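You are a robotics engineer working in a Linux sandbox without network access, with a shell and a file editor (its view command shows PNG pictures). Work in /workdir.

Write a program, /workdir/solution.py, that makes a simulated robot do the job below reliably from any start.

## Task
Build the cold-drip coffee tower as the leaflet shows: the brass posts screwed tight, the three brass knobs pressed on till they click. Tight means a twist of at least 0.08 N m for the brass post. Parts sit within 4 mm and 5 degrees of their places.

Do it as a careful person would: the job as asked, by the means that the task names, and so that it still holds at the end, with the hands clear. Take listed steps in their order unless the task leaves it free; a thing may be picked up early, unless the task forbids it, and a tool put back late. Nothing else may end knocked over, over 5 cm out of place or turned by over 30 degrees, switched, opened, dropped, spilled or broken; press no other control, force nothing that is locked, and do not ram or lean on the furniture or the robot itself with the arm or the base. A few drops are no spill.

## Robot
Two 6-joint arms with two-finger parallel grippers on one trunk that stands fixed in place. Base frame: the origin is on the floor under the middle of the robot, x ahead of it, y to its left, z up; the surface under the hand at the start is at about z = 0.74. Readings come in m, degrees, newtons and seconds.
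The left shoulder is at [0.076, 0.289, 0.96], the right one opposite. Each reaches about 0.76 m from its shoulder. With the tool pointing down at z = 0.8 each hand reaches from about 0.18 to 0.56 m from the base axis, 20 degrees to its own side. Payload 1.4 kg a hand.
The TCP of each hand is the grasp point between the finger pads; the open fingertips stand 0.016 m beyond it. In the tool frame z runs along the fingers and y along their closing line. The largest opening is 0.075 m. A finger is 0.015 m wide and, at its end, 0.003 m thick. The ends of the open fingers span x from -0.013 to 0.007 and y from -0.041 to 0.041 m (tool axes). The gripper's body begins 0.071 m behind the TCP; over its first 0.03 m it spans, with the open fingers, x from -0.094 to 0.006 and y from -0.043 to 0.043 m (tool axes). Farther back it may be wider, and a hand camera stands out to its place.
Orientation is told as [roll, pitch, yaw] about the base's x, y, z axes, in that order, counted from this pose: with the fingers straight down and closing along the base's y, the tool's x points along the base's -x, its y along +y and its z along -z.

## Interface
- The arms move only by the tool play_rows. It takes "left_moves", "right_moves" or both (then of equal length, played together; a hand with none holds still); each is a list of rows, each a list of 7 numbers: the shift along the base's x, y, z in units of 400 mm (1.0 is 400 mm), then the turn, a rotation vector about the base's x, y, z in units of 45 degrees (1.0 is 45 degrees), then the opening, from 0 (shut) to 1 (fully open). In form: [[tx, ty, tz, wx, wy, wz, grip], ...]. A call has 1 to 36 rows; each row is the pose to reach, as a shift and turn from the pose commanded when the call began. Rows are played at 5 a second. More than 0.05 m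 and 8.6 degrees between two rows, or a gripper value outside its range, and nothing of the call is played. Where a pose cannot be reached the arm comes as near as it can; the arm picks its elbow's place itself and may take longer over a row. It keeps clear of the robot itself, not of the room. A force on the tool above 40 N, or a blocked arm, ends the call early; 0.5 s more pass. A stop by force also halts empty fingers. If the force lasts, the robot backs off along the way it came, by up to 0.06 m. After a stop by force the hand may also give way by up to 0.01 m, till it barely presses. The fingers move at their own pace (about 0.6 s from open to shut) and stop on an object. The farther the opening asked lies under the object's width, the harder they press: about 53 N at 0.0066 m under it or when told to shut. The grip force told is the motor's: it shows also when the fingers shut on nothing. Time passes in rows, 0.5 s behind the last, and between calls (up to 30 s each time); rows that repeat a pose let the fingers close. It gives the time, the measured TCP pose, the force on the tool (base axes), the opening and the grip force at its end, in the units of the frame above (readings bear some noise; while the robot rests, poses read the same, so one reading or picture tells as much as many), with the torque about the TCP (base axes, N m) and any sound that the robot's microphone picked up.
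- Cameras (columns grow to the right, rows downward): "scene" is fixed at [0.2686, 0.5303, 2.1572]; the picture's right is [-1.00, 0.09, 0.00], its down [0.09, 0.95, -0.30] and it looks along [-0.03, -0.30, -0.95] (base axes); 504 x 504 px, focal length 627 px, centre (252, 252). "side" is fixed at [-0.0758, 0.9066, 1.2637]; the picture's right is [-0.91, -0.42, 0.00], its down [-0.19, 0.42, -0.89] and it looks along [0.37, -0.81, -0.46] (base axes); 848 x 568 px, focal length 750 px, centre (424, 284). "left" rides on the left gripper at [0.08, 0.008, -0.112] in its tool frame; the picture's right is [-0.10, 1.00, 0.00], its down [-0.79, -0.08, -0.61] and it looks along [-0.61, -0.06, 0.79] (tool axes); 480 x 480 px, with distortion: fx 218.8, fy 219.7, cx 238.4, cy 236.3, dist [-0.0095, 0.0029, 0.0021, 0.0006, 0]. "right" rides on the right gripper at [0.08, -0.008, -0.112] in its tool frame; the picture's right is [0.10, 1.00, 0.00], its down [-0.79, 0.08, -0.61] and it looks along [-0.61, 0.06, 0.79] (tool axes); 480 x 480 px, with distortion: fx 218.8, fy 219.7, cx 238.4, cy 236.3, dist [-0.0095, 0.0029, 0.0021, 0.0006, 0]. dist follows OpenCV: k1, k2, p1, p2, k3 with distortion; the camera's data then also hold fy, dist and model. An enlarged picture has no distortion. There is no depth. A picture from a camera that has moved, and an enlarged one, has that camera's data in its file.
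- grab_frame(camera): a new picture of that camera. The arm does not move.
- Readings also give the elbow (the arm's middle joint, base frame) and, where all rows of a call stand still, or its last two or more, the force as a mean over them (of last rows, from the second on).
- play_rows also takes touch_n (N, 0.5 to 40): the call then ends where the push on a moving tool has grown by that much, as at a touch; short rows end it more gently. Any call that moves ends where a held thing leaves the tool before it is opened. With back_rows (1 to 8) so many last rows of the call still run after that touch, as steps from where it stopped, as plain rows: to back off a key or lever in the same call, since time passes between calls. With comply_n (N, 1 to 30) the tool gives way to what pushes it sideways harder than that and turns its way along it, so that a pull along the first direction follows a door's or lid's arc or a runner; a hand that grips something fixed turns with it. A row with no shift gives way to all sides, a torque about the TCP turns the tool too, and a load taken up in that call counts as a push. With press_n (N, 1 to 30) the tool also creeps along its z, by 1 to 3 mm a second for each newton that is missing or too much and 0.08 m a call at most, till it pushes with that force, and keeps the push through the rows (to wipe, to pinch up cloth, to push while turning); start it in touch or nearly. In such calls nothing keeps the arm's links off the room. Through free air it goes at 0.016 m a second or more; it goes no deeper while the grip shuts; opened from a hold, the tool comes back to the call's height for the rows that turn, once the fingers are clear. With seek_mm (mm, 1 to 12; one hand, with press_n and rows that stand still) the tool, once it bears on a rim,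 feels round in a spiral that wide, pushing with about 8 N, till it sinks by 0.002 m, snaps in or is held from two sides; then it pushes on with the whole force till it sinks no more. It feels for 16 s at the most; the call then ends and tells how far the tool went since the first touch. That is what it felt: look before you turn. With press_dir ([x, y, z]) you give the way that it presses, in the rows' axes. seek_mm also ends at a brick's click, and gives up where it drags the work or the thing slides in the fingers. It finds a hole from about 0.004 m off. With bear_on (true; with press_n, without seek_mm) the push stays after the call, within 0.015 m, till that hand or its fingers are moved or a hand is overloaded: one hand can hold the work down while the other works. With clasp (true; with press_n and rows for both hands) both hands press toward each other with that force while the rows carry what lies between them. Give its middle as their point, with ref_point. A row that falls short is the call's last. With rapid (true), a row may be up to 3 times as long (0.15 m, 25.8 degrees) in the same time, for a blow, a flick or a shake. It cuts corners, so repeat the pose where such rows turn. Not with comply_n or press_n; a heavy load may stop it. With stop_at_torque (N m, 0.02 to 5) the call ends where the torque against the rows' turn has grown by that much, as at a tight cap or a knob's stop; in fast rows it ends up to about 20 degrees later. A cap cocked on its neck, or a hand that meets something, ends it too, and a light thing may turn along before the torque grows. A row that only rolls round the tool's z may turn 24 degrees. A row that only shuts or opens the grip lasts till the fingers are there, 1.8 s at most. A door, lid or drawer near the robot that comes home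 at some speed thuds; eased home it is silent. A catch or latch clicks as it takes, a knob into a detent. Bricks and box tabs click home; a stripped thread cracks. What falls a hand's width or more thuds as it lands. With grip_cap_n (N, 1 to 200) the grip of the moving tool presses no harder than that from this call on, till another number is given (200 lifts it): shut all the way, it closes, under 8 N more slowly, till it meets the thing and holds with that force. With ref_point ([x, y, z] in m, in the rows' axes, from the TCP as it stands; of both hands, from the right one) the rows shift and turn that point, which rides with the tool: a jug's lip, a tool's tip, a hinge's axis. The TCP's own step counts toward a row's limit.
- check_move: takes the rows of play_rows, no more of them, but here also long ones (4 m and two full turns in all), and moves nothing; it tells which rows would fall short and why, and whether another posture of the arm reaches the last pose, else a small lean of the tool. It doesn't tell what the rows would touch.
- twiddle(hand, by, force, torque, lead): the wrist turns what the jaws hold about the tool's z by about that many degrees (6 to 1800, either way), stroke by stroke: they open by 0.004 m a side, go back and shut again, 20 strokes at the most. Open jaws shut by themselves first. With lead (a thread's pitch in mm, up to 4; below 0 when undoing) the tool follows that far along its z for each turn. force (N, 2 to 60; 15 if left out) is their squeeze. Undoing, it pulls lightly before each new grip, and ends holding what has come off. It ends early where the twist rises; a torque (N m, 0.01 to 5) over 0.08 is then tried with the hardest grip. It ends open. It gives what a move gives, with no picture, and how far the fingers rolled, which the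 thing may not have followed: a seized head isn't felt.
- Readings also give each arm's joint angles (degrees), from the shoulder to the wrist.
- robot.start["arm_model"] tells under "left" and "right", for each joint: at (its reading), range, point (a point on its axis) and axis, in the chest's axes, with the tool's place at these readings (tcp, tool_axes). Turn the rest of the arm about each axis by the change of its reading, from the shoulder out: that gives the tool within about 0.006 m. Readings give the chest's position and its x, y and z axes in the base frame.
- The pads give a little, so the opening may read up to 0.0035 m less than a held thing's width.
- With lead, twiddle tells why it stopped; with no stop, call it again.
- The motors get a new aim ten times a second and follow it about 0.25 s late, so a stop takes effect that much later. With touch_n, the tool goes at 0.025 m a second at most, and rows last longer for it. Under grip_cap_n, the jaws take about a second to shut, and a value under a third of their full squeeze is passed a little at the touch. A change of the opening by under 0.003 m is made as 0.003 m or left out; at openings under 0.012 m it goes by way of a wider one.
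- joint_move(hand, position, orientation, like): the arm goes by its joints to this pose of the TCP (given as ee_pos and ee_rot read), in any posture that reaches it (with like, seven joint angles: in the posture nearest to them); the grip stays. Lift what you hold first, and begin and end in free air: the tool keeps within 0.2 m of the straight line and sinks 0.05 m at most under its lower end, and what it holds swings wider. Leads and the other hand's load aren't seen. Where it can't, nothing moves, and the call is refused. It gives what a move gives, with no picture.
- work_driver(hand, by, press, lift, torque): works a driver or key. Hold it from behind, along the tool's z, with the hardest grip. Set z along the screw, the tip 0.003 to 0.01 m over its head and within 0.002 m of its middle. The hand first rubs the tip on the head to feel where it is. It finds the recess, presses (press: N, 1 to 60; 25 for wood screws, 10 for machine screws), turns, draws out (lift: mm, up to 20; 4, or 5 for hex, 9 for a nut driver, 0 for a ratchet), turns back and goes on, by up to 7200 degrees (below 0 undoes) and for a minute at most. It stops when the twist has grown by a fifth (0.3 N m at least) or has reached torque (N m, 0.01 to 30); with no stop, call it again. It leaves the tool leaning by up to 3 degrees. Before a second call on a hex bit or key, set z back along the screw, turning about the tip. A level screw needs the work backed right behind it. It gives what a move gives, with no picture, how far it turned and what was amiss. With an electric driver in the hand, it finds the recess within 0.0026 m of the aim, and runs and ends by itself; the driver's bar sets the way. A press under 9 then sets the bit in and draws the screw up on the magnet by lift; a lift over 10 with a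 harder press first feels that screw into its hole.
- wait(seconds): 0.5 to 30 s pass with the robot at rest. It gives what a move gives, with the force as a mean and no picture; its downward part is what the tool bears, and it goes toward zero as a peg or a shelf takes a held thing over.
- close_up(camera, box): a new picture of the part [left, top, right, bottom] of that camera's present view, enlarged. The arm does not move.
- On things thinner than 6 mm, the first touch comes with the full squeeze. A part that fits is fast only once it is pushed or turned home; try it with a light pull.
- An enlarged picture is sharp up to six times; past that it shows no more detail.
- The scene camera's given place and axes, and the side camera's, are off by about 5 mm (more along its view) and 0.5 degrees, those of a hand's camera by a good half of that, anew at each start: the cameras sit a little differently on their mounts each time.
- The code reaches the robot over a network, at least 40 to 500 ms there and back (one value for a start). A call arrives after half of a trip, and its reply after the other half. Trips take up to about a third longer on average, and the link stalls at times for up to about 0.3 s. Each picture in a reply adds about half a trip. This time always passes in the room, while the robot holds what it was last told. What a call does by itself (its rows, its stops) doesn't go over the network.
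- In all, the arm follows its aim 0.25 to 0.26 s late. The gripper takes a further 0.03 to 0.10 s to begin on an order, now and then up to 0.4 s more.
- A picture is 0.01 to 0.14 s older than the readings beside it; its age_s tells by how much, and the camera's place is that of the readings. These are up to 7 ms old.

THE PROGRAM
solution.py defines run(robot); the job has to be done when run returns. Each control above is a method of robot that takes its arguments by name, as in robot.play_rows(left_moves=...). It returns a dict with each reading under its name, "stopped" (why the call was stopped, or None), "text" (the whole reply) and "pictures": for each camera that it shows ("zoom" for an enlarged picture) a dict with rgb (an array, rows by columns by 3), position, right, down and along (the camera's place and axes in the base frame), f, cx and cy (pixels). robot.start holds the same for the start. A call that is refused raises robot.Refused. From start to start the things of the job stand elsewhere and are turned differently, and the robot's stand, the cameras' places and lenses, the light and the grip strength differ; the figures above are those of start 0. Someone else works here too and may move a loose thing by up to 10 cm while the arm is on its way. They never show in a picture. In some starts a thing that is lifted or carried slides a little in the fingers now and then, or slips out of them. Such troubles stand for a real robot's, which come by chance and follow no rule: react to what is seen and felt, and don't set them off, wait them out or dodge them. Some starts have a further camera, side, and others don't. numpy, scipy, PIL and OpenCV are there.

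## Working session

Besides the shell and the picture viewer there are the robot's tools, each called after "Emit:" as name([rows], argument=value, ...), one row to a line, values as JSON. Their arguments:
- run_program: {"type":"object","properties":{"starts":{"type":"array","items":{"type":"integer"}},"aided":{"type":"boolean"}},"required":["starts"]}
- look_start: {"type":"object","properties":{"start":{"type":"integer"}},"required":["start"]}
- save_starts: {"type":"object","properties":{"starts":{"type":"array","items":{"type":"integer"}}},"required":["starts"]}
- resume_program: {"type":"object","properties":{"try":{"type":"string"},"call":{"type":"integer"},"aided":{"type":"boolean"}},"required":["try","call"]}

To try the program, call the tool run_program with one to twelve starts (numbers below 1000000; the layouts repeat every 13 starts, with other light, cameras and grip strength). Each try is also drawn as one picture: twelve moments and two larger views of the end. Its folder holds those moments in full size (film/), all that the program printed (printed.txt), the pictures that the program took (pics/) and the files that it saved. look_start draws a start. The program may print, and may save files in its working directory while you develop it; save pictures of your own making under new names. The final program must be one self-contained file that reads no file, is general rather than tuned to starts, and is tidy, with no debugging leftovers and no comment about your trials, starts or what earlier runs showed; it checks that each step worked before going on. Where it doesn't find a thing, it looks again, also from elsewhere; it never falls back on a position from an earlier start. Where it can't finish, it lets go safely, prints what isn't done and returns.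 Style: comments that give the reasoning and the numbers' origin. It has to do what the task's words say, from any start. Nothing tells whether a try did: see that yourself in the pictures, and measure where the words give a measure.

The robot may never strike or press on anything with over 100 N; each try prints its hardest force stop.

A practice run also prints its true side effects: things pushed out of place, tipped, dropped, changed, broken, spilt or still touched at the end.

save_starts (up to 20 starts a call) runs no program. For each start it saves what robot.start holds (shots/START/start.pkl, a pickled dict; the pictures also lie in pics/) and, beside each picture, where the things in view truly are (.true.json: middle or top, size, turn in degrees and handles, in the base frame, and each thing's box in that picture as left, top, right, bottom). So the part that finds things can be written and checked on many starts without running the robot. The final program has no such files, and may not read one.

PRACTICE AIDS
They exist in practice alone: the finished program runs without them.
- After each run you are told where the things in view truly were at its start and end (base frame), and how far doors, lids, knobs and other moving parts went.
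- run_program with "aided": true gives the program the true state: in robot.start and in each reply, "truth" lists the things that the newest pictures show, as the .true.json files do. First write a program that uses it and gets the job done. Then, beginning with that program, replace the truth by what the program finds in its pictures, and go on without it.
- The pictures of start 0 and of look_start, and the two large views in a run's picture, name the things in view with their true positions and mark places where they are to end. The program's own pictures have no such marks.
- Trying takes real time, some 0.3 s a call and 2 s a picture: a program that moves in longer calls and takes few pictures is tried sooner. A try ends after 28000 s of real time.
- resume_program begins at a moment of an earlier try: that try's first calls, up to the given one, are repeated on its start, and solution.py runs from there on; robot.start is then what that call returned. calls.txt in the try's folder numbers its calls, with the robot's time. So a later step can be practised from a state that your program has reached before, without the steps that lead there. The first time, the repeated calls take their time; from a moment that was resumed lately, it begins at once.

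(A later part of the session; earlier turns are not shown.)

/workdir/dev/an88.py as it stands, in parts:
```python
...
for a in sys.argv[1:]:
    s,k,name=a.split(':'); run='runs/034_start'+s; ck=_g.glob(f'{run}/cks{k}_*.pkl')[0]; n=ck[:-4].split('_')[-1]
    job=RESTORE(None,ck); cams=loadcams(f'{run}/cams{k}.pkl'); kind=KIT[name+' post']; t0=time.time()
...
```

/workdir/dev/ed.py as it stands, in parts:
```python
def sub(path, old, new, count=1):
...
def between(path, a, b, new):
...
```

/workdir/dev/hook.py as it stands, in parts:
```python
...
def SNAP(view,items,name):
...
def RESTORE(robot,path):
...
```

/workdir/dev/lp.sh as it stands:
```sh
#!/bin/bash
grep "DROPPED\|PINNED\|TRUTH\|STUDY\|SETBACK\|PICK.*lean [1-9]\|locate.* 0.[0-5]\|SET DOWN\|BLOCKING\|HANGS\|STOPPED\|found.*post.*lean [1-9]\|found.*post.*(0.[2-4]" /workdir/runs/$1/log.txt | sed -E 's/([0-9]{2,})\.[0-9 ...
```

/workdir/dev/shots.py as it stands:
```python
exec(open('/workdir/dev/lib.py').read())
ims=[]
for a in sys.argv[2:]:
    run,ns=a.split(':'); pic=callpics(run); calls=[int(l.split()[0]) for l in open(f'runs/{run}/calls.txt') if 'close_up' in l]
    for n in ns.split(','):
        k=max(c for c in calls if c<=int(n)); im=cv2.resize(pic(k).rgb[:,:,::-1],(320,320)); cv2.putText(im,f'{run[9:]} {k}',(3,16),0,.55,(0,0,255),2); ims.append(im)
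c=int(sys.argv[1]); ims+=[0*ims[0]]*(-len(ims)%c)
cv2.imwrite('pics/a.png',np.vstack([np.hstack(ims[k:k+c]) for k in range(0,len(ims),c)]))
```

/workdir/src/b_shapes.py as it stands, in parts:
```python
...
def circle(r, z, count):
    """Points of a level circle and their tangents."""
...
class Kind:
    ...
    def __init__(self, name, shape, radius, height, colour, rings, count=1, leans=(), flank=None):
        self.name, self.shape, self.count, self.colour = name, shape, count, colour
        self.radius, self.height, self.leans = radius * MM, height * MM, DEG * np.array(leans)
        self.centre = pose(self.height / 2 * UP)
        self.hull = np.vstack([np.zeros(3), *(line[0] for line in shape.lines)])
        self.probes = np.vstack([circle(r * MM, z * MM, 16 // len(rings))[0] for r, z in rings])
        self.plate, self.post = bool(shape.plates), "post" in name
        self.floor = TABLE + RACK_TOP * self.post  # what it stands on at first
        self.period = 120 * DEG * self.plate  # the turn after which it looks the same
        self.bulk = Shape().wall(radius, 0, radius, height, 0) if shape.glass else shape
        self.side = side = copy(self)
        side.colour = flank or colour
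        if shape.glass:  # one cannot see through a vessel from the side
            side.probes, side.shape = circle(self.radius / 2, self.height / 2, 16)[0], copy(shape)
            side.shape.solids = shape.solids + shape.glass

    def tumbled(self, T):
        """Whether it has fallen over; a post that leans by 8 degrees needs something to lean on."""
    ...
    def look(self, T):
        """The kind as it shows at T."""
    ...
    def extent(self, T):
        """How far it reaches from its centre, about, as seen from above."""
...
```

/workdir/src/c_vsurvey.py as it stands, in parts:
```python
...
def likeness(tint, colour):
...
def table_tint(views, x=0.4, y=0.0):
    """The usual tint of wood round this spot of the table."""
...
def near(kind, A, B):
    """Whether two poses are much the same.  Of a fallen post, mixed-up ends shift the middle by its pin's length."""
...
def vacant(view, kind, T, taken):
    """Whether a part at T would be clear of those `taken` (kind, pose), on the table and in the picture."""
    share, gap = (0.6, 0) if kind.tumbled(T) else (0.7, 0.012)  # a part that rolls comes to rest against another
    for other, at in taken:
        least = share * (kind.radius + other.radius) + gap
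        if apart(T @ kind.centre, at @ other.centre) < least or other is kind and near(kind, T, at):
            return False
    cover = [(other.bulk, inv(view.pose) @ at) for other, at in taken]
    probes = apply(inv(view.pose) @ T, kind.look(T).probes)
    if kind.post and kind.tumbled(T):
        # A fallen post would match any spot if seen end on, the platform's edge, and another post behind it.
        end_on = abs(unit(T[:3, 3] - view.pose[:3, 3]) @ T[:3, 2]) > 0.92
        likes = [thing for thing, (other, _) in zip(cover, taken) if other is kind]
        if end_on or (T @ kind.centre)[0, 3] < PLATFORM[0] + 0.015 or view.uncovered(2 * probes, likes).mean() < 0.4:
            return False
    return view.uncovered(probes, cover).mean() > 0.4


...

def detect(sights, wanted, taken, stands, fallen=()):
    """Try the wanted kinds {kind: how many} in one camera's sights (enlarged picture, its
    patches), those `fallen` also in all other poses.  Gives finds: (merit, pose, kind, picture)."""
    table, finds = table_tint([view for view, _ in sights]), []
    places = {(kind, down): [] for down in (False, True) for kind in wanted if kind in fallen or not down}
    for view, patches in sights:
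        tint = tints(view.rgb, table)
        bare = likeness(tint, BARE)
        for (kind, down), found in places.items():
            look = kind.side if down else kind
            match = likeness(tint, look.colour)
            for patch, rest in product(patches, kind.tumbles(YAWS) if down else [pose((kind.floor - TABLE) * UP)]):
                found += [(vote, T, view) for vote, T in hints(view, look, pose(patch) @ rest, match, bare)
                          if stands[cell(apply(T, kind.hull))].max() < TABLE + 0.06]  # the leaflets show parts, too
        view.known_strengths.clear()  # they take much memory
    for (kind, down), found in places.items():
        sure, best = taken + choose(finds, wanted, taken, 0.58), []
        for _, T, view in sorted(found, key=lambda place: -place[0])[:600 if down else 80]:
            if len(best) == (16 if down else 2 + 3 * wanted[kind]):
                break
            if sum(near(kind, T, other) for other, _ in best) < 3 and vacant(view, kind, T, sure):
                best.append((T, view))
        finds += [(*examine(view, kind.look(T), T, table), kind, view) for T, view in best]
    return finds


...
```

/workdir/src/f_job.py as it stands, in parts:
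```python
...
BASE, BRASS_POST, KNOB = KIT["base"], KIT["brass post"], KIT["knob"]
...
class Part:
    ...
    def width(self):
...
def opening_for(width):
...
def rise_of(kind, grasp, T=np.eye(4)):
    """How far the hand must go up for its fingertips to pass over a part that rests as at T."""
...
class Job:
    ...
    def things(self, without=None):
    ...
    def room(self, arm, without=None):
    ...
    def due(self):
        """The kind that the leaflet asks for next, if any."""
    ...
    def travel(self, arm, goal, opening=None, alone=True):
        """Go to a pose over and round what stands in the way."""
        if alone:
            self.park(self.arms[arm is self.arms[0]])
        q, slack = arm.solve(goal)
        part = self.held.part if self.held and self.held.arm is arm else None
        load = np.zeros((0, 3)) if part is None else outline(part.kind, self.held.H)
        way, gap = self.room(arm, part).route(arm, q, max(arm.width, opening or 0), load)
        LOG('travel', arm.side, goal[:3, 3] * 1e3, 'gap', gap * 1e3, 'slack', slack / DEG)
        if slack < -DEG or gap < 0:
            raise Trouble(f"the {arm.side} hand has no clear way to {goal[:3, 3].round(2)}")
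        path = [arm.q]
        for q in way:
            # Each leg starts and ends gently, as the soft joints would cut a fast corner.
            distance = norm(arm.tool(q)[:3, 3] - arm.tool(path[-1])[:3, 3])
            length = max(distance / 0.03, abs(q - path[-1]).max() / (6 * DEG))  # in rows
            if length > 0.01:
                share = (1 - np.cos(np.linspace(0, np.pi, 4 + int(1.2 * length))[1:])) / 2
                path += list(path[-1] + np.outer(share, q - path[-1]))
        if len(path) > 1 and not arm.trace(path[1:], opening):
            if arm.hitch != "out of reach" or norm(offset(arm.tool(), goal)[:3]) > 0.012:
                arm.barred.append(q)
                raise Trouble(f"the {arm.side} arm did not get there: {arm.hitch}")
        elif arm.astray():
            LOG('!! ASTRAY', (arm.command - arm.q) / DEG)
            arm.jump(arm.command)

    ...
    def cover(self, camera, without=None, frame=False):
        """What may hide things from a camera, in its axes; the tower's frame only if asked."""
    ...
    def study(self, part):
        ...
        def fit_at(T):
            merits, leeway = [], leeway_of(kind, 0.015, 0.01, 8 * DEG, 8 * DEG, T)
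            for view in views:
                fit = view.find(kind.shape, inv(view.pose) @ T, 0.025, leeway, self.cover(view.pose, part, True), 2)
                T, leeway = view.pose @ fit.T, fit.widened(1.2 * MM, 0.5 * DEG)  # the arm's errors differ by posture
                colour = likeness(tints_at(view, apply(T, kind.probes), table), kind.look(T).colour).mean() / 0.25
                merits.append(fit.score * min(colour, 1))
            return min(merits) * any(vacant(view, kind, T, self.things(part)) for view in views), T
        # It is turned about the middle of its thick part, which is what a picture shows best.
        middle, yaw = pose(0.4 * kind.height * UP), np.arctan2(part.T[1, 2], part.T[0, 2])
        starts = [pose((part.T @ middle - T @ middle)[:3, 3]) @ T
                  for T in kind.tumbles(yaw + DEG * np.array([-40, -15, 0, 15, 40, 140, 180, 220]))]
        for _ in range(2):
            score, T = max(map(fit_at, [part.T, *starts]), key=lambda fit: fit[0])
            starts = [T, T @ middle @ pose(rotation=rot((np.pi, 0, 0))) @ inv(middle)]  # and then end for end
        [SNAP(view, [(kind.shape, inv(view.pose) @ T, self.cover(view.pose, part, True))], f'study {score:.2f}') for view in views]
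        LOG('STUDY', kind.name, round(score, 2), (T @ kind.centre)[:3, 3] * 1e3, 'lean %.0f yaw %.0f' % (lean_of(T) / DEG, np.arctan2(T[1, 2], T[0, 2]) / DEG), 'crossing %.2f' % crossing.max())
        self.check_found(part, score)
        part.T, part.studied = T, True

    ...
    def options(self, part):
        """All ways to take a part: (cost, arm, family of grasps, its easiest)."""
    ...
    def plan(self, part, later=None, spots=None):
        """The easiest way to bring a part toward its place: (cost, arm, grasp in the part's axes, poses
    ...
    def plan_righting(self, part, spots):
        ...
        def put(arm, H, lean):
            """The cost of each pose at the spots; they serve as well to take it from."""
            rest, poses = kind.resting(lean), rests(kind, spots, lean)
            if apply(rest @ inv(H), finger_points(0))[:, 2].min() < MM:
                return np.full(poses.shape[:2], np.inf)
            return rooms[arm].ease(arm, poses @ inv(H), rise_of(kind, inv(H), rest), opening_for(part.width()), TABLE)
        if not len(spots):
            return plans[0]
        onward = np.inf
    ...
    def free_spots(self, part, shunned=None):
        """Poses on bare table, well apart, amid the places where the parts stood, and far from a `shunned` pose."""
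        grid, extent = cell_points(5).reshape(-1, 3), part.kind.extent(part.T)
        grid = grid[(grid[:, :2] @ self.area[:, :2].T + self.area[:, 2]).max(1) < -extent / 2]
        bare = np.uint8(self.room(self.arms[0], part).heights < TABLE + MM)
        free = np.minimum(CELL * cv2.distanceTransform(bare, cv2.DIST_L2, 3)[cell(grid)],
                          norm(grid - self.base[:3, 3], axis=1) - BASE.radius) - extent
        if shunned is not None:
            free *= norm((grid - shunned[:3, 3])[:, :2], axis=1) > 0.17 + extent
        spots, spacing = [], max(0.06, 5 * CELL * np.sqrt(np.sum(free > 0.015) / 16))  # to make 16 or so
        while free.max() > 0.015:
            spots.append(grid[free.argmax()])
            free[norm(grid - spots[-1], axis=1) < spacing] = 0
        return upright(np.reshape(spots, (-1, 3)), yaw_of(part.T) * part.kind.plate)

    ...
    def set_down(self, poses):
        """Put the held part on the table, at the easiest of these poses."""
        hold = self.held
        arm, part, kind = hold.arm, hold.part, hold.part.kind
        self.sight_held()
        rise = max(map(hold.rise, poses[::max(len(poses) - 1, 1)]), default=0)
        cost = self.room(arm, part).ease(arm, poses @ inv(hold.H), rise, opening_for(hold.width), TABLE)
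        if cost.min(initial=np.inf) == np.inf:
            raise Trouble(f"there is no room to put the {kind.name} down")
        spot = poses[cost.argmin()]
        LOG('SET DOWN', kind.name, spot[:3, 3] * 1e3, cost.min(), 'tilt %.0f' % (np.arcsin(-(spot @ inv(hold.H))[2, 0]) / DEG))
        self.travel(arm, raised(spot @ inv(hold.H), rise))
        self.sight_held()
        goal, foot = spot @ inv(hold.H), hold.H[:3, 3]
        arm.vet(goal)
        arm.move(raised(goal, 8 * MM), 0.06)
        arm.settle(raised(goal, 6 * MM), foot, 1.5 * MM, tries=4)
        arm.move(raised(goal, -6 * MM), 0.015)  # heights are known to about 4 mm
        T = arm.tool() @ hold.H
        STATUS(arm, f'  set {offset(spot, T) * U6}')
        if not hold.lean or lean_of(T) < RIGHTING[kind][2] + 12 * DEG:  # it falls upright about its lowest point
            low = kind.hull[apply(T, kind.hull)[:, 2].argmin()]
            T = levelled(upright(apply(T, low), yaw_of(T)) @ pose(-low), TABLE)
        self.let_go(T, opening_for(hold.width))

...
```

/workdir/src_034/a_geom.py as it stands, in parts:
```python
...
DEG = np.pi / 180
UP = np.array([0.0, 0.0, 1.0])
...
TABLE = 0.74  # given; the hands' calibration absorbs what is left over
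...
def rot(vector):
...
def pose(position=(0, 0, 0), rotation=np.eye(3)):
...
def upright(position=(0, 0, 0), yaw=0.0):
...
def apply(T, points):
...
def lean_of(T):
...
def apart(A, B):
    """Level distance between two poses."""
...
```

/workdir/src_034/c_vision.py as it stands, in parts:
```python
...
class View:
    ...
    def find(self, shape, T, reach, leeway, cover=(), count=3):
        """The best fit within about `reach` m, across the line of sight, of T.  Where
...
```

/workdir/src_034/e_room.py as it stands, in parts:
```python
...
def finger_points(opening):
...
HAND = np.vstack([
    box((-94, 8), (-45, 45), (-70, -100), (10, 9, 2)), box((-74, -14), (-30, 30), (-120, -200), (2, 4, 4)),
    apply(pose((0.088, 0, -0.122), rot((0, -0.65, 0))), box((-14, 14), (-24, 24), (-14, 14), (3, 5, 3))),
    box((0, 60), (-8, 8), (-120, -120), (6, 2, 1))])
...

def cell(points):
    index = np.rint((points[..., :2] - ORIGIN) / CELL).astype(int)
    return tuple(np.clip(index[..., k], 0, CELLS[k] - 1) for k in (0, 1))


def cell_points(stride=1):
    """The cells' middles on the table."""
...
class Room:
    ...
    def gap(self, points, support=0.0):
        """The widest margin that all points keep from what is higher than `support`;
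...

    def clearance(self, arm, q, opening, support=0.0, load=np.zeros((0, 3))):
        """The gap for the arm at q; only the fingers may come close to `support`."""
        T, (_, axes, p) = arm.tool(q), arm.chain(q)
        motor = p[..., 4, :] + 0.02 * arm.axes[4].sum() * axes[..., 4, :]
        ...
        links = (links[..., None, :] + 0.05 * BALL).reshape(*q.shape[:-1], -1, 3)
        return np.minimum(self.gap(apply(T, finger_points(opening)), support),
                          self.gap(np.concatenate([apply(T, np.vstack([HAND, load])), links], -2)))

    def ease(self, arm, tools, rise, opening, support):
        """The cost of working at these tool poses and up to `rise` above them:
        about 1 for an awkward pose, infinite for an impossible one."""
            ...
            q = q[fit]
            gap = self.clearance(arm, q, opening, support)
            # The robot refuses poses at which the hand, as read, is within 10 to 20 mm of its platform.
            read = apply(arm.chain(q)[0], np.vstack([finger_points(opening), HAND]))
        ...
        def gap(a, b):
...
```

```bash
cd /workdir; cat > dev/an89.py <<'E'
exec(open('/workdir/dev/lib.py').read())
def last(run):
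    f=sorted(_g.glob(f'runs/{run}/cks*.pkl'),key=lambda f:int(f[:-4].split('_')[-1]))[-1]; return RESTORE(None,f)
def setup(run,c,lean,yaw,kind=BRASS_POST):
    job=last(run); part=min((p for p in job.loose if p.kind is kind),key=lambda p:norm(p.T[:2,3]-c[:2]))
    part.T=pose(c)@upright(yaw=yaw*DEG)@pose(rotation=rot((0,lean*DEG,0)))@inv(kind.centre); part.studied=True
    return job,part
CASES=[('035_start52',(.297,.243,.745),90,72),('035_start53',(.505,.272,.752),101,0),('035_start60',(.536,.310,.745),90,-57)]
if __name__=='__main__':
  for a in CASES:
    job,part=setup(*a); o=job.options(part); print(a[0],'options',sum(x[0]<np.inf for x in o),min(x[0] for x in o),'plan',job.plan(part)[0],'spots',len(job.free_spots(part)))
    j=copy(job); j.loose=[part]; o=j.options(part); print('  bare',sum(x[0]<np.inf for x in o),min(x[0] for x in o),j.plan(part)[0])
    sh=min((p for p in job.loose if p.kind.plate),key=lambda p:apart(p.T,part.T)); print('  shelf',sh.kind.name,min(x[0] for x in job.options(sh)),'spots',len(job.free_spots(sh)),job.plan(sh,job)[0])
    h=job.room(job.arms[0],part).heights; im=cv2.cvtColor(np.uint8(np.clip((h-TABLE)*6000,0,255)),8)
    for p in apply(part.T,part.kind.hull): im[cell(p)]=(0,0,255)
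    for s in job.free_spots(part): cv2.circle(im,tuple(int(k) for k in cell(s[:3,3])[::-1]),2,(0,255,0),-1)
    cv2.imwrite(f'/tmp/{a[0]}.png',im[170:480,140:720][::-1,::-1])
  cv2.imwrite('pics/a.png',np.vstack([cv2.imread(f'/tmp/{a[0]}.png') for a in CASES]))
E
python3 dev/an89.py; grep -v "travel\|found" runs/035_start58/log.txt | grep "^\[" | tail -14 | head -9 | cut -c1-140;  grep TRUTH runs/035_start58/log.txt | tail -2
```

```text
035_start52 options 99 1.5552179357077862 plan inf spots 0
  bare 209 0.9389683595753655 1.6972382955473932
  shelf dark shelf 0.05816909015771909 spots 0 inf
035_start53 options 30 0.5429701001531317 plan inf spots 0
  bare 39 0.38006192956724905 4.142997906414355
  shelf dark shelf 0.09776803679622792 spots 1 1.7773557932929194
035_start60 options 89 0.6969221773663484 plan inf spots 1
  bare 172 0.4653128836698937 4.248084911968287
  shelf pale shelf 0.13840787502480234 spots 0 inf
[546 1297] PICK brass post left cost 3.04 tilt -55 [344.39 161.42 747.59] lean 84 to lean 0
[549 1330] locate brass post 0.82 [ 0.11  0.45 -0.33  0.08 -0.18 -0.01]
[553 1335]   gripped F [-0.1  0.6  0.7] M [-0.03  0.01  0.01] w 0.0 g 42
[553 1335] !! SETBACK Trouble('the fingers did not get the brass post')
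[556 1341] PICK brass post left cost 3.04 tilt -55 [343.96 161.09 747.43] lean 83 to lean 0
[559 1374] locate brass post 0.82 [ 0.3  -0.19 -0.15 -0.1  -0.17  0.01]
[563 1380]   gripped F [0.1 0.6 0. ] M [-0.01 -0.03  0.02] w 0.0 g 42
[563 1380] !! SETBACK Trouble('the fingers did not get the brass post')
[566 1385] PICK brass post left cost 3.05 tilt -55 [344.16 160.98 747.12] lean 83 to lean 0
[375 658]   TRUTH brass post [344.4  212.78 747.  ] tilt 90 [0.739, 0.756]
[580 1436]   TRUTH brass post [344.4  212.78 747.  ] tilt 90 [0.739, 0.756]
```

View /workdir/pics/a.png

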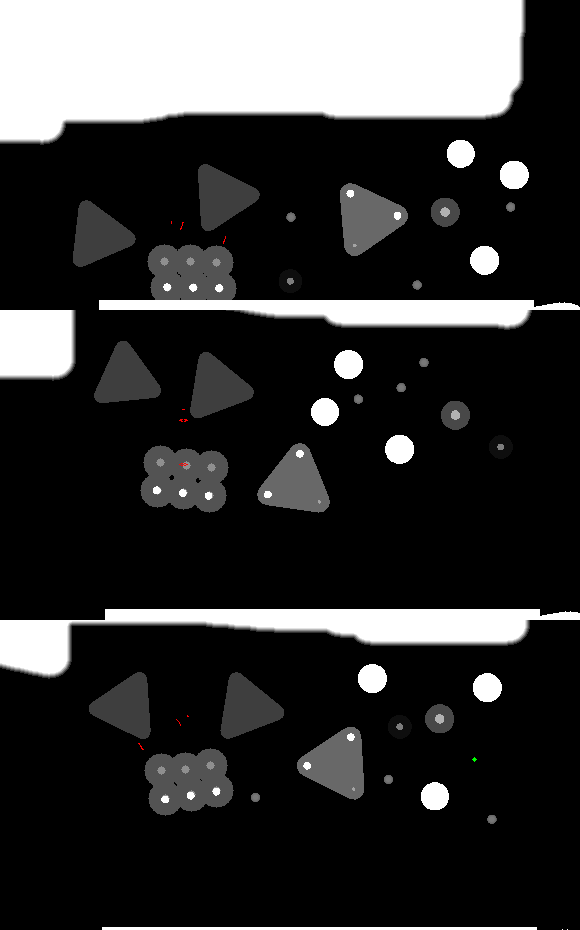

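```bash
cd /workdir; grep -v "travel\|found [^b]\|found black" runs/035_start58/log.txt | grep "^\[" | sed -n '/^\[375/,/^\[420/p' | cut -c1-130 | head -24; for s in 55 59 63; do echo "== $s"; W=66 dev/lp.sh 035_start$s | tr ';' '\n' | grep "TRUTH\|STUDY\|DROPPED\|SET D\|no grasp\|diff" | sed 's/lean/l/; s/ yaw.*//; s/SET DOWN/SD/; s/\(SD.*\]\).*/\1/' | tr '\n' ';' ; echo; done
```

```text
[375 658]   TRUTH brass post [340.4  244.78 811.  ] tilt 27 [0.757, 0.865]
[375 658]   TRUTH brass post [344.4  212.78 747.  ] tilt 90 [0.739, 0.756]
[375 658] ==== checkpoint s2
[381 724] STUDY brass post 0.7 [339.72 247.27 810.39] lean 27 yaw -4 crossing 0.70
[381 724] PICK brass post left cost 0.13 tilt 15 [314.63 249.02 760.36] lean 27 to lean 0
[384 762] locate brass post 0.69 [-0.21  0.73 -1.13  0.07  0.4  -0.04]
[389 769]   gripped F [-0.8  0.  -1. ] M [ 0.02 -0.04 -0.01] w 14.1 g 54
[390 771]   lifted F [-0.9 -0.3 -3.3] M [-0.04 -0.05 -0.02] w 14.1 g 54
[392 773]   held brass post 0.76 [-0.62 -0.24  0.68 -0.22  0.24 -0.  ] w 14.1
[393 773]   held brass post 0.75 [-0.61 -0.21  0.68 -0.2   0.25 -0.  ] w 14.1
[393 773] SET DOWN brass post [490. 100. 740.] 0.03920162326132149 tilt 42
[396 780]   held brass post 0.81 [-0.36 -0.11  0.7  -0.1   0.07  0.  ] w 14.1
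[401 787]   set [ 5.4   0.08 -1.44  0.1  -1.05 -0.02] F [-3.9  1.1  3.1] M [ 0.12  0.04 -0.03] w 14.1 g 54
[403 790] PICK brass post left cost 0.13 tilt 22 [494.72  97.37 740.  ] lean 0 
[406 798] locate brass post 0.72 [-0.62  0.34 -1.13  0.16  0.03  0.  ]
[413 808]   gripped F [-0.4 -1.7  0.6] M [0.   0.   0.02] w 14.1 g 54
[414 811]   lifted F [-1.   0.5 -2.3] M [-0.07 -0.05  0.01] w 14.1 g 54
[416 812]   held brass post 0.78 [ 0.28 -0.39  0.18 -0.45 -0.02  0.  ] w 14.1
[419 818]   held brass post 0.65 [ 0.21 -0.21  0.26 -0.33 -0.09 -0.  ] w 14.1
[420 818]   tower 0.75 [-0.65  0.4  -0.06 -0.06  0.02  0.19]
== 55
158 DROPPED lift BR;232 TRUTH BR [431 255 811 ] tilt 26;356 TRUTH BR [430 255 811 ] tilt 28;370 DROPPED way BR;448 TRUTH BR [428 255 810 ] tilt 30;448 TRUTH BR [385 133 747 ] tilt 90;455 STUDY BR 0.17 [381 153 774] l 70;542 STUDY BR 0.16 [356 120 807] l 33;630 STUDY BR 0.17 [373 123 756] l 158;716 STUDY BR 0.05 [419 84 773] l 151;799 STUDY BR 0.4 [373 128 748] l 90;816 Trouble('the BR is seen differently each time');826 STUDY BR 0.16 [438 110 774] l 33;909 STUDY BR 0.16 [353 130 739 ] l 124;1080 STUDY BR 0.72 [429 253 809 ] l 30;1092 SD BR [550 350 740];1140 STUDY BR 0.27 [387 131 747] l 99;1230 STUDY BR 0.67 [386 131 747 ] l 90;1230 Lost('no grasp of the BR ;1310 STUDY BR 0.19 [425 115 776] l 91;1399 STUDY BR 0.33 [385 130 743] l 85;1479 STUDY BR 0.18 [414 119 777] l 93;1564 STUDY BR 0.06 [365 137 800] l 32;1652 STUDY BR 0.08 [383 90 801] l 90;1737 STUDY BR 0.07 [373 174 800] l 69;1819 STUDY BR 0.11 [455 111 768] l 71;1905 STUDY BR 0.67 [387 132 747] l 90;1905 Lost('no grasp of the BR ;1989 STUDY BR 0.3 [385 148 766] l 85;2078 STUDY BR 0.7 [386 131 747] l 90;2094 SD BR [570 -80 740];2152 DROPPED way BK;2231 TRUTH BK [199 271 8. ] tilt 90;2321 STUDY BK 0.03 [206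 245 782] l 71;
== 59
160 DROPPED lift BR;236 TRUTH BR [430 81 747 ] tilt 90;293 DROPPED way BR;376 TRUTH BR [318 87 761 ] tilt 90;382 STUDY BR 0.69 [430 84 745] l 90;396 SD BR [ 310 -290 740];449 STUDY BR 0.64 [317 89 759] l 90;462 SD BR [ 282 -241 747];488 SD BR [ 500 -300 740];546 DROPPED way BK;640 DROPPED lift BK;725 TRUTH BK [295 23 801 ] tilt 23;732 STUDY BK 0.28 [ 225 -154 798] l 161;821 STUDY BK 0.17 [ 215 -124 783] l 137;912 STUDY BK 0.07 [ 211 -193 810] l 65;995 STUDY BK 0.11 [ 214 -142 842] l 5;1076 STUDY BK 0.2 [ 220 -188 742] l 90;1166 STUDY BK 0.14 [ 230 -190 818] l 13;1253 STUDY BK 0.19 [ 193 -128 785] l 133;1344 STUDY BK 0.14 [ 219 -216 738] l 90;1426 STUDY BK 0.11 [210 183 796] l 36;1514 STUDY BK 0.13 [227 132 767] l 60;
== 63
152 DROPPED way BR;230 TRUTH BR [372 384 762 ] tilt 90;301 STUDY BR 0.69 [373 390 761] l 90;315 SD BR [ 410 -100 740];411 TRUTH BK [325 -69 748 ] tilt 90;411 TRUTH BR [ 456 -134 748 ] tilt 90;417 STUDY BR 0.71 [ 456 -129 745] l 90;433 SD BR [357 -44 747];458 SD BR [460 -90 740];516 DROPPED way BK;598 TRUTH BK [-790 800 8. ] tilt 90;611 DROPPED lift BK;697 TRUTH BK [419 237 748 ] tilt 90;703 STUDY BK 0.46 [325 -64 746] l 90;715 SD BK [ 400 -100 740];732 STUDY BK 0.63 [420 241 747] l 90;732 Lost('no grasp of the BK ;816 TRUTH BK [ 401 -105 785 ] tilt 0;822 STUDY BK 0.65 [421 242 747] l 90;822 Lost('no grasp of the BK ;913 STUDY BK 0.68 [421 242 747] l 90;913 Lost('no grasp of the BK ;995 STUDY BK 0.61 [422 242 746] l 90;995 Lost('no grasp of the BK ;1076 STUDY BK 0.1 [425 216 781] l 59;1181 STUDY BK 0.1 [ 190 -242 772 ] l 85;1272 STUDY BK 0.08 [271 29 760] l 67;1363 STUDY BK 0.18 [403 231 765] l 57;1449 STUDY BK 0.05 [286 -58 729] l 97;1539 STUDY BK 0.08 [571 28 779] l 164;
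```

```bash
cd /workdir; grep "^\[" runs/035_start58/log.txt | grep "PICK\|STUDY\|locate\|found brass\|SETB\|PINN" | sed -n '/^\[4[3-9]/,$p' | head -12 | cut -c1-120; python3 dev/shots.py 6 035_start55:452,455,539,542,796,799,1137,1140,1227,1230,1396,1399; python3 dev/an83.py runs/035_start59/cams4.pkl "(.225,-.154,.78)" ; cp pics/a.png /tmp/b.png;  python3 dev/shots.py 6 035_start55:452,455,539,542,796,799,1137,1140,1227,1230,1396,1399; python3 - <<'E'
import cv2,numpy as np
a=cv2.imread('/workdir/pics/a.png'); b=cv2.imread('/tmp/b.png'); a=cv2.resize(a,(1200,a.shape[0]*1200//a.shape[1])); cv2.imwrite('/workdir/pics/a.png',np.vstack([a,b[:300]]))
E
```

```text
[443 868] STUDY brass post 0.46 [346.96 212.44 757.93] lean 96 yaw 91 crossing 0.70
[443 868] PICK brass post left cost 2.98 tilt -50 [348.03 156.75 763.68] lean 96 to lean 0
[447 913] locate brass post 0.7 [ 2.03  4.01  9.01 -0.89 -1.1  -0.08]
[447 913] PICK brass post left cost 2.88 tilt -55 [343.91 165.41 760.62] lean 95 to lean 0
[450 928] locate brass post 0.76 [ 2.34  0.26  0.87  0.26 -2.17  0.01]
[455 935] !! SETBACK Trouble('the fingers did not get the brass post')
[458 940] PICK brass post left cost 3.03 tilt -55 [343.7  166.08 758.21] lean 93 to lean 0
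[461 973] locate brass post 0.78 [ 2.24  0.2  -0.87  0.11 -2.44  0.  ]
[466 980] !! SETBACK Trouble('the fingers did not get the brass post')
[469 984] PICK brass post left cost 3.04 tilt -55 [343.6  165.1  756.01] lean 90 to lean 0
[472 1018] locate brass post 0.8 [ 2.2  -0.18 -0.82 -0.01 -2.05 -0.  ]
[477 1024] !! SETBACK Trouble('the fingers did not get the brass post')
```

View /workdir/pics/a.png

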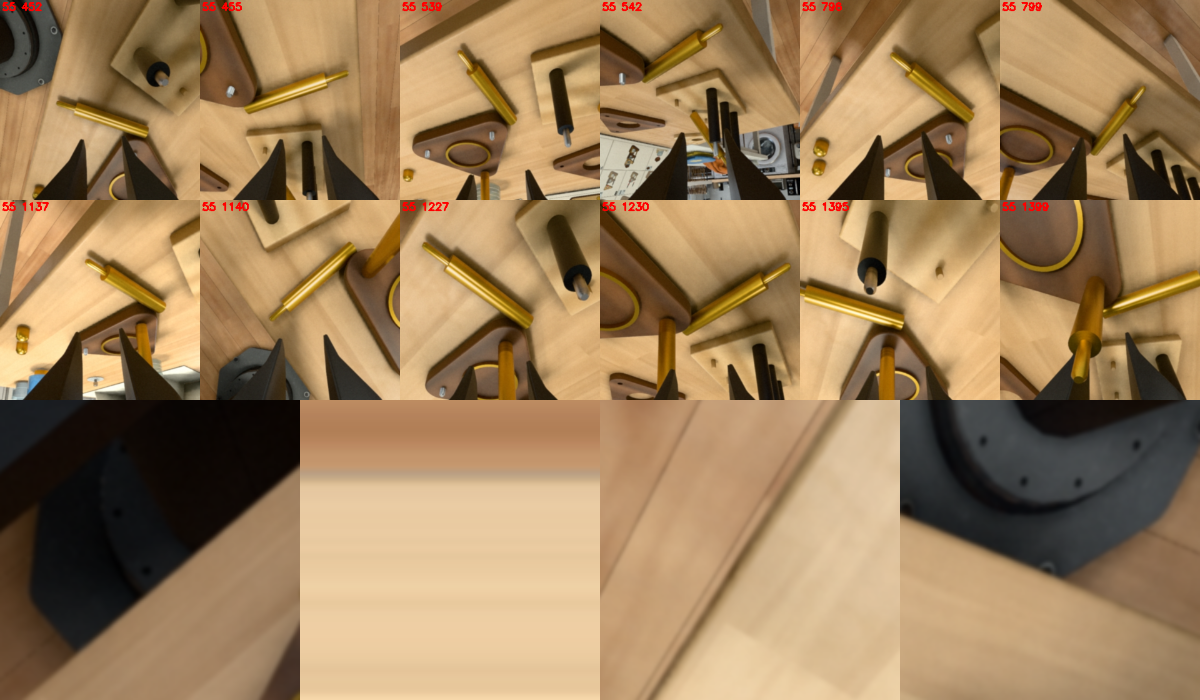

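```bash
cd /workdir; python3 - <<'E'
exec(open('/workdir/dev/lib.py').read())
for k in (2,3,4,5):
    job=RESTORE(None,_g.glob(f'runs/035_start55/cks{k}_*.pkl')[0])
    print(k,[(p.kind.name[:7],((p.T@p.kind.centre)[:3,3]*1e3).round().astype(int).tolist(),round(lean_of(p.T)/DEG)) for p in job.loose if norm(p.T[:2,3]-(.385,.133))<.1 and p.kind.name!='black post'])
E
grep "found black" runs/035_start59/log.txt | sed -n '/^\[72/p;/^\[81/p;/^\[90/p' | cut -c1-100; python3 dev/an83.py runs/035_start59/cams4.pkl "(.295,.023,.80)"
```

```text
2 [('brass p', [450, 196, 810], 0)]
3 [('brass p', [381, 145, 772], 69), ('brass p', [407, 118, 750], 90)]
4 [('brass p', [380, 103, 770], 69), ('brass p', [370, 150, 804], 18)]
5 [('brass p', [369, 140, 770], 72), ('brass p', [395, 110, 770], 69)]
[724 1231] found black post [302.78  96.55 799.  ] lean 0 yaw 0 [(1.11, True)]
[724 1231] found black post [303.06 162.75 799.  ] lean 0 yaw 0 [(1.0, True)]
[724 1231] found black post [ 225.89 -177.96  797.58] lean 43 yaw -86 [(0.57, True)]
[813 1374] found black post [313.71 163.16 799.  ] lean 0 yaw 0 [(1.38, True)]
[813 1374] found black post [296.22  98.05 799.  ] lean 0 yaw 0 [(1.37, True)]
[813 1374] found black post [ 223.24 -139.58  778.22] lean 54 yaw -90 [(0.54, True)]
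[904 1519] found black post [308.87 155.24 799.  ] lean 0 yaw 0 [(1.02, False)]
[904 1519] found black post [299.73  92.81 799.  ] lean 0 yaw 0 [(1.01, False)]
[904 1519] found black post [ 225.69 -210.53  798.13] lean 14 yaw 72 [(0.57, True)]
```

View /workdir/pics/a.png

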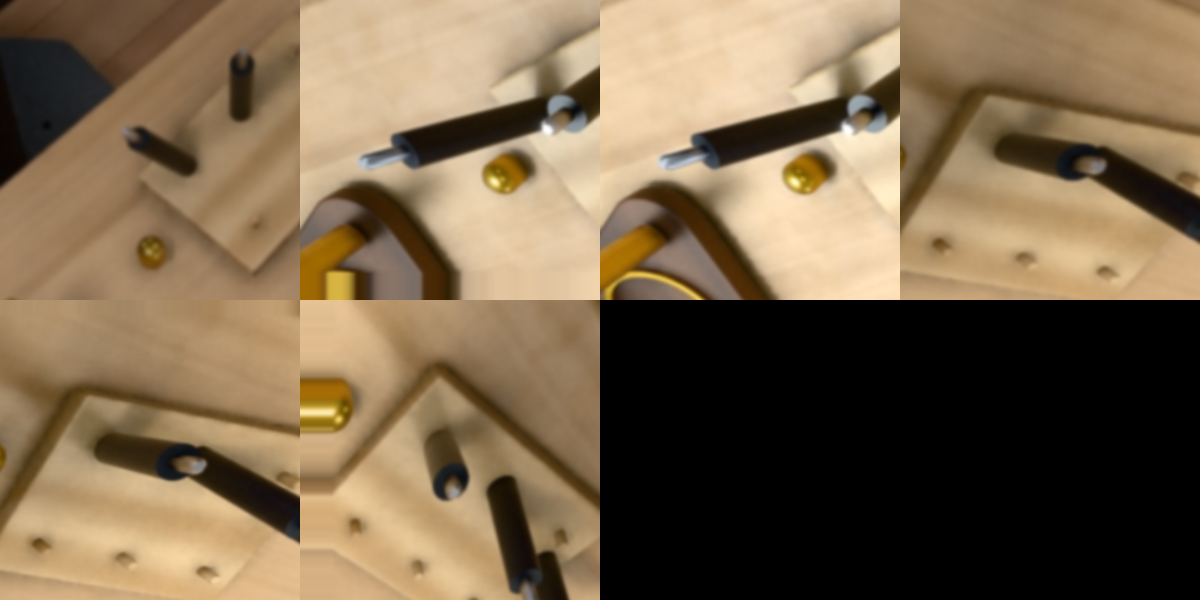

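```bash
cd /workdir; python3 - <<'E'
exec(open('dev/ed.py').read())
sub('c_vsurvey.py','''        least = share * (kind.radius + other.radius) + gap
        if apart(T @ kind.centre, at @ other.centre) < least or other is kind and near(kind, T, at):
            return False
''','''        twin = other is kind and kind.post and kind.tumbled(T) and kind.tumbled(at)  # most likely the same post
        if apart(T @ kind.centre, at @ other.centre) < share * (kind.radius + other.radius) + gap + 0.06 * twin:
            return False
''')
sub('c_vsurvey.py','''def detect(sights, wanted, taken, stands, fallen=()):''','''def detect(sights, wanted, taken, stands, fallen=(), middle=()):''')
sub('c_vsurvey.py','''table_tint([view for view, _ in sights]), []
    places''','''table_tint([view for view, _ in sights], *middle), []
    places''')
sub('c_vsurvey.py','''            match = likeness(tint, look.colour)
''','''            match = likeness(tint, look.colour)
            if down and kind.post:  # areas of its colour that are twice its width do not count
                size = int(0.03 * view.focal[0] / norm(view.pose[:3, 3] - patches.mean(0))) | 1
                match = cv2.morphologyEx(match, cv2.MORPH_TOPHAT, np.ones((size, size)))
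''')
between('f_job.py','''        # It is turned about the middle of its thick part''','''        [SNAP(view, [(kind.shape, inv(view.pose) @ T, self.cover(view.pose, part, True))], f'study''','''        sights = [(view, np.array([[*centre[:2], TABLE]])) for view in views]
        starts = [find[1] for find in detect(sights, {kind: 1}, self.things(part), self.stands, {kind}, centre[:2])]
        thick = pose(0.4 * kind.height * UP)  # the middle of its thick part
        for _ in range(2):
            score, T = max(map(fit_at, [part.T, *starts]), key=lambda fit: fit[0])
            starts = [T, T @ thick @ pose(rotation=rot((np.pi, 0, 0))) @ inv(thick)]  # and then end for end
''')
# spots and load
sub('e_room.py','''    def clearance(self, arm, q, opening, support=0.0, load=np.zeros((0, 3))):
        """The gap for the arm at q; only the fingers may come close to `support`."""''','''    def clearance(self, arm, q, opening, support=0.0, load=NO_LOAD):
        """The gap for the arm at q; only the fingers and their load may come close to `support`."""''')
sub('e_room.py','''        return np.minimum(self.gap(apply(T, finger_points(opening)), support),
                          self.gap(np.concatenate([apply(T, np.vstack([HAND, load])), links], -2)))

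    def ease(self, arm, tools, rise, opening, support):''','''        return np.minimum(self.gap(apply(T, np.vstack([finger_points(opening), load])), support),
                          self.gap(np.concatenate([apply(T, HAND), links], -2)))

    def ease(self, arm, tools, rise, opening, support, load=NO_LOAD):''')
sub('e_room.py','''            gap = self.clearance(arm, q, opening, support)
''','''            gap = self.clearance(arm, q, opening, support, load)
''')
sub('e_room.py','''

def cell(points):''','''NO_LOAD = np.zeros((0, 3))


def cell(points):''')
sub('f_job.py','''load = np.zeros((0, 3)) if part is None''','''load = NO_LOAD if part is None''')
sub('f_job.py','''            return rooms[arm].ease(arm, poses @ inv(H), rise_of(kind, inv(H), rest), opening_for(part.width()), TABLE)
''','''            return rooms[arm].ease(arm, poses @ inv(H), rise_of(kind, inv(H), rest), opening_for(part.width()),
                                   TABLE, apply(H, kind.body))
''')
sub('f_job.py','''        cost = self.room(arm, part).ease(arm, poses @ inv(hold.H), rise, opening_for(hold.width), TABLE)
''','''        cost = self.room(arm, part).ease(arm, poses @ inv(hold.H), rise, opening_for(hold.width), TABLE,
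                                         apply(hold.H, kind.body) if hold.lean else NO_LOAD)
''')
sub('f_job.py','''        grid, extent = cell_points(5).reshape(-1, 3), part.kind.extent(part.T)
        grid = grid[(grid[:, :2] @ self.area[:, :2].T + self.area[:, 2]).max(1) < -extent / 2]
''','''        grid, radius = cell_points(5).reshape(-1, 3), part.kind.radius
        grid = grid[(grid[:, :2] @ self.area[:, :2].T + self.area[:, 2]).max(1) < -radius / 2]
''')
sub('f_job.py','''- BASE.radius) - extent
''','''- BASE.radius) - radius
''')
sub('f_job.py','''> 0.17 + extent
''','''> 0.17 + part.kind.extent(part.T)
''')
sub('b_shapes.py','''        self.plate, self.post =''','''        self.body = np.vstack([circle(self.radius, z, 12)[0] for z in np.linspace(0, self.height, 7)])
        self.plate, self.post =''')
E
sed -n 24,40p src/e_room.py | grep -n "NO_LOAD" -B3 -A3; python3 dev/an89.py; sed -i 's/034_start/035_start/' dev/an87.py dev/an88.py; sed -i 's/035_start.+s)/(s if "_" in s else "035_start"+s))/' dev/an87.py; tail -1 dev/an87.py
```

```text
5-DECK = Shape()  # the platform as something that hides things
6-DECK.solids.append(solid(box((-200, 160), (-435, 435), (800, 862), (2, 2, 2))))
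7-BALL = np.vstack([-UP, circle(1, 0, 8)[0], circle(0.7, -0.7, 6)[0]])  # lower half of a unit ball
8:NO_LOAD = np.zeros((0, 3))
9-
10-
11-def cell(points):
035_start52 options 99 1.5552179357077862 plan 2.1037380363313005 spots 18
  bare 209 0.9389683595753655 1.691251616461987
  shelf dark shelf 0.05816909015771909 spots 0 inf
035_start53 options 30 0.5429701001531317 plan 4.538623503222443 spots 18
  bare 39 0.38006192956724905 3.902976681585966
  shelf dark shelf 0.09776803679622792 spots 1 1.7773557932929194
035_start60 options 89 0.6969221773663484 plan 4.8681656388606385 spots 20
  bare 172 0.4653128836698937 3.9699537657188753
  shelf pale shelf 0.13840787502480234 spots 0 inf
for s in sys.argv[1:]: one('(s if "_" in s else "035_start"+s))
```

```bash
cd /workdir; sed -i '$d' dev/an87.py; echo "for s in sys.argv[1:]: one(s if '_' in s else '035_start'+s)" >> dev/an87.py; python3 - <<'E'
exec(open('/workdir/dev/lib.py').read())
for d in sorted(_g.glob('runs/030_start*'))+['runs/032_start140']:
    out=[]
    for k in ('04','05','06','11'):
        f=_g.glob(f'{d}/ck{k}_*.pkl')
        if not f: continue
        job=RESTORE(None,f[0]); kind=job.due(); part=[p for p in job.loose if p.kind is kind][0]
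        out.append((kind.name[:4],len(job.free_spots(part)),len(job.free_spots(part,job.base))))
    print(d[-3:],out)
E
export OMP_NUM_THREADS=1 OPENBLAS_NUM_THREADS=1; (timeout 500 python3 dev/an88.py 59:5:black 55:3:brass 63:6:black > /tmp/a1 2>&1 & (timeout 500 python3 dev/an87.py 58 59 034_start62 034_start54 ) > /tmp/a2 2>&1; wait); cat /tmp/a1; sed 's/lean/l/g; s/yaw/y/g; s/  */ /g' /tmp/a2
```

```text
115 [('cara', 12, 6), ('dark', 2, 1), ('cup', 18, 10), ('pale', 5, 3)]
116 [('cara', 12, 7), ('dark', 2, 1), ('cup', 17, 9), ('pale', 2, 2)]
117 [('cara', 10, 5), ('dark', 0, 0), ('cup', 13, 8), ('pale', 0, 0)]
118 [('cara', 9, 6), ('dark', 2, 1), ('cup', 17, 12), ('pale', 5, 2)]
119 [('cara', 15, 7), ('dark', 2, 1), ('cup', 20, 9), ('pale', 5, 2)]
120 [('cara', 9, 5), ('dark', 0, 0), ('cup', 15, 9), ('pale', 1, 0)]
121 [('cara', 9, 5), ('dark', 2, 1), ('cup', 14, 9), ('pale', 4, 2)]
122 [('cara', 12, 7), ('dark', 1, 0), ('cup', 17, 10), ('pale', 5, 1)]
123 [('cara', 9, 4), ('dark', 1, 1), ('cup', 13, 8), ('pale', 3, 2)]
124 [('cara', 10, 4), ('dark', 1, 0), ('cup', 14, 7), ('pale', 4, 2)]
125 [('cara', 11, 6), ('dark', 1, 0), ('cup', 17, 10), ('pale', 3, 1)]
126 [('cara', 7, 4), ('dark', 1, 0), ('cup', 15, 8), ('pale', 2, 0)]
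140 [('cara', 10, 7)]
59:5:black truth [' [295 23 801. ] tilt 23 '] | n 13 of 13 [([304, 99, 799], 0, 1.32), ([314, 163, 799], 0, 1.32), ([297, 27, 797], 23, 0.6)] 117s
55:3:brass truth [' [428 255 810. ] tilt 30 ', ' [385 133 747. ] tilt 90 '] | n 15 of 15 [([385, 136, 746], 92, 0.75), ([421, 261, 788], 48, 0.35)] 110s
63:6:black truth [' [ 401 -105 785. ] tilt 0 ', ' [-790 800 8. ] tilt 90 ', ' [419 237 748. ] tilt 90 '] | n 13 of 13 [([395, -111, 799], 0, 0.79), ([396, -88, 799], 0, 0.72), ([413, 247, 756], 77, 0.68)] 122s
58 381 bra was 0.7 [339 247 810] l 27 y -4 now 0.70 [340 247 810] l 27 y -4 6s
58 443 bra was 0.46 [346 212 757] l 96 y 91 now 0.33 [345 213 752] l 93 y -87 6s
59 382 bra was 0.69 [430 84 745] l 90 y 77 now 0.68 [430 84 745] l 90 y 77 6s
59 449 bra was 0.64 [317 89 759] l 90 y -121 now 0.64 [317 89 760] l 90 y -121 6s
59 732 bla was 0.28 [ 225 -154 798] l 161 y -80 now 0.07 [ 227 -177 812] l 36 y -88 5s
59 821 bla was 0.17 [ 215 -124 783] l 137 y 23 now 0.06 [ 188 -143 792] l 4 y -21 6s
59 912 bla was 0.07 [ 211 -193 810] l 65 y 88 now 0.28 [ 324 -175 776] l 54 y -179 6s
59 995 bla was 0.11 [ 214 -142 842] l 5 y -163 now 0.11 [ 250 -124 809] l 148 y 157 5s
59 1076 bla was 0.2 [ 220 -188 742] l 90 y -90 now 0.19 [ 221 -167 744] l 90 y -90 6s
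59 1166 bla was 0.14 [ 230 -190 818] l 13 y 60 now 0.21 [ 225 -159 781] l 152 y -94 5s
59 1253 bla was 0.19 [ 193 -128. 785] l 133 y -52 now 0.32 [ 179 -109 807] l 38 y 128 6s
59 1344 bla was 0.14 [ 219 -216 738] l 90 y -90 now 0.04 [ 214 -179 767] l 70 y 86 6s
59 1426 bla was 0.11 [210 183 796] l 36 y -108 now 0.12 [297 155 791] l 162 y -120 5s
59 1514 bla was 0.13 [227 132 767] l 60 y 47 now 0.02 [331 157 754] l 86 y 179 6s
62 390 bra was 0.53 [509 217 750] l 97 y -81 now 0.63 [510 217 752] l 100 y -81 6s
62 472 bra was 0.25 [496 256 792 ] l 33 y 115 now 0.67 [509 215 752] l 100 y -82 6s
62 559 bra was 0.56 [509 216 750] l 98 y -81 now 0.54 [509 217 751] l 100 y -81 6s
62 645 bra was 0.62 [507 236 756] l 80 y 98 now 0.66 [511 215 752] l 100 y -82 6s
62 746 bra was 0.61 [509 217 751] l 99 y -91 now 0.65 [509 218 752] l 100 y -91 7s
62 827 bra was 0.53 [509 218 750] l 96 y -91 now 0.64 [509 218 752] l 101 y -91 7s
62 907 bra was 0.47 [488 142 794] l 8 y -36 now 0.70 [512 239 755] l 80 y 89 7s
62 1028 bra was 0.71 [656 299 819] l 7 y 115 now 0.75 [657 299 819] l 7 y 115 6s
62 1148 bra was 0.71 [509 219 751] l 100 y -91 now 0.71 [510 220 752] l 101 y -91 6s
62 1232 bra was 0.72 [509 217 751] l 100 y -91 now 0.72 [509 218 752] l 101 y -91 7s
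62 1311 bra was 0.74 [508 217 751] l 101 y -91 now 0.57 [550 265 818] l 6 y 115 7s
62 1397 bra was 0.63 [509 239 756] l 80 y 89 now 0.75 [509 218 752] l 101 y -91 7s
54 274 bra was 0.31 [324 104 763] l 83 y 67 now 0.69 [323 83 754] l 102 y -109 6s
54 457 bra was 0.54 [331 106 760] l 79 y 71 now 0.72 [323 83 754] l 102 y -109 7s
54 575 bra was 0.39 [401 38 748] l 96 y -148 now 0.71 [422 49 747] l 90 y 27 7s
54 670 bra was 0.75 [423 50 746] l 90 y 27 now 0.08 [491 -14 767] l 71 y -6 5s
54 758 bra was 0.22 [400 93 772] l 92 y -150 now 0.10 [413 162 803] l 171 y 108 7s
54 843 bra was 0.69 [423 50 746] l 90 y 27 now 0.65 [423 50 746] l 90 y 27 7s
54 910 bra was 0.71 [454 230 745] l 90 y 36 now 0.69 [454 230 745] l 90 y 36 6s
54 1009 bra was 0.73 [457 236 745] l 90 y 44 now 0.70 [457 237 745] l 90 y 44 6s
54 1389 bla was 0.48 [357 172 759 ] l 90 y -50 now 0.68 [358 173 759] l 90 y -50 6s
```

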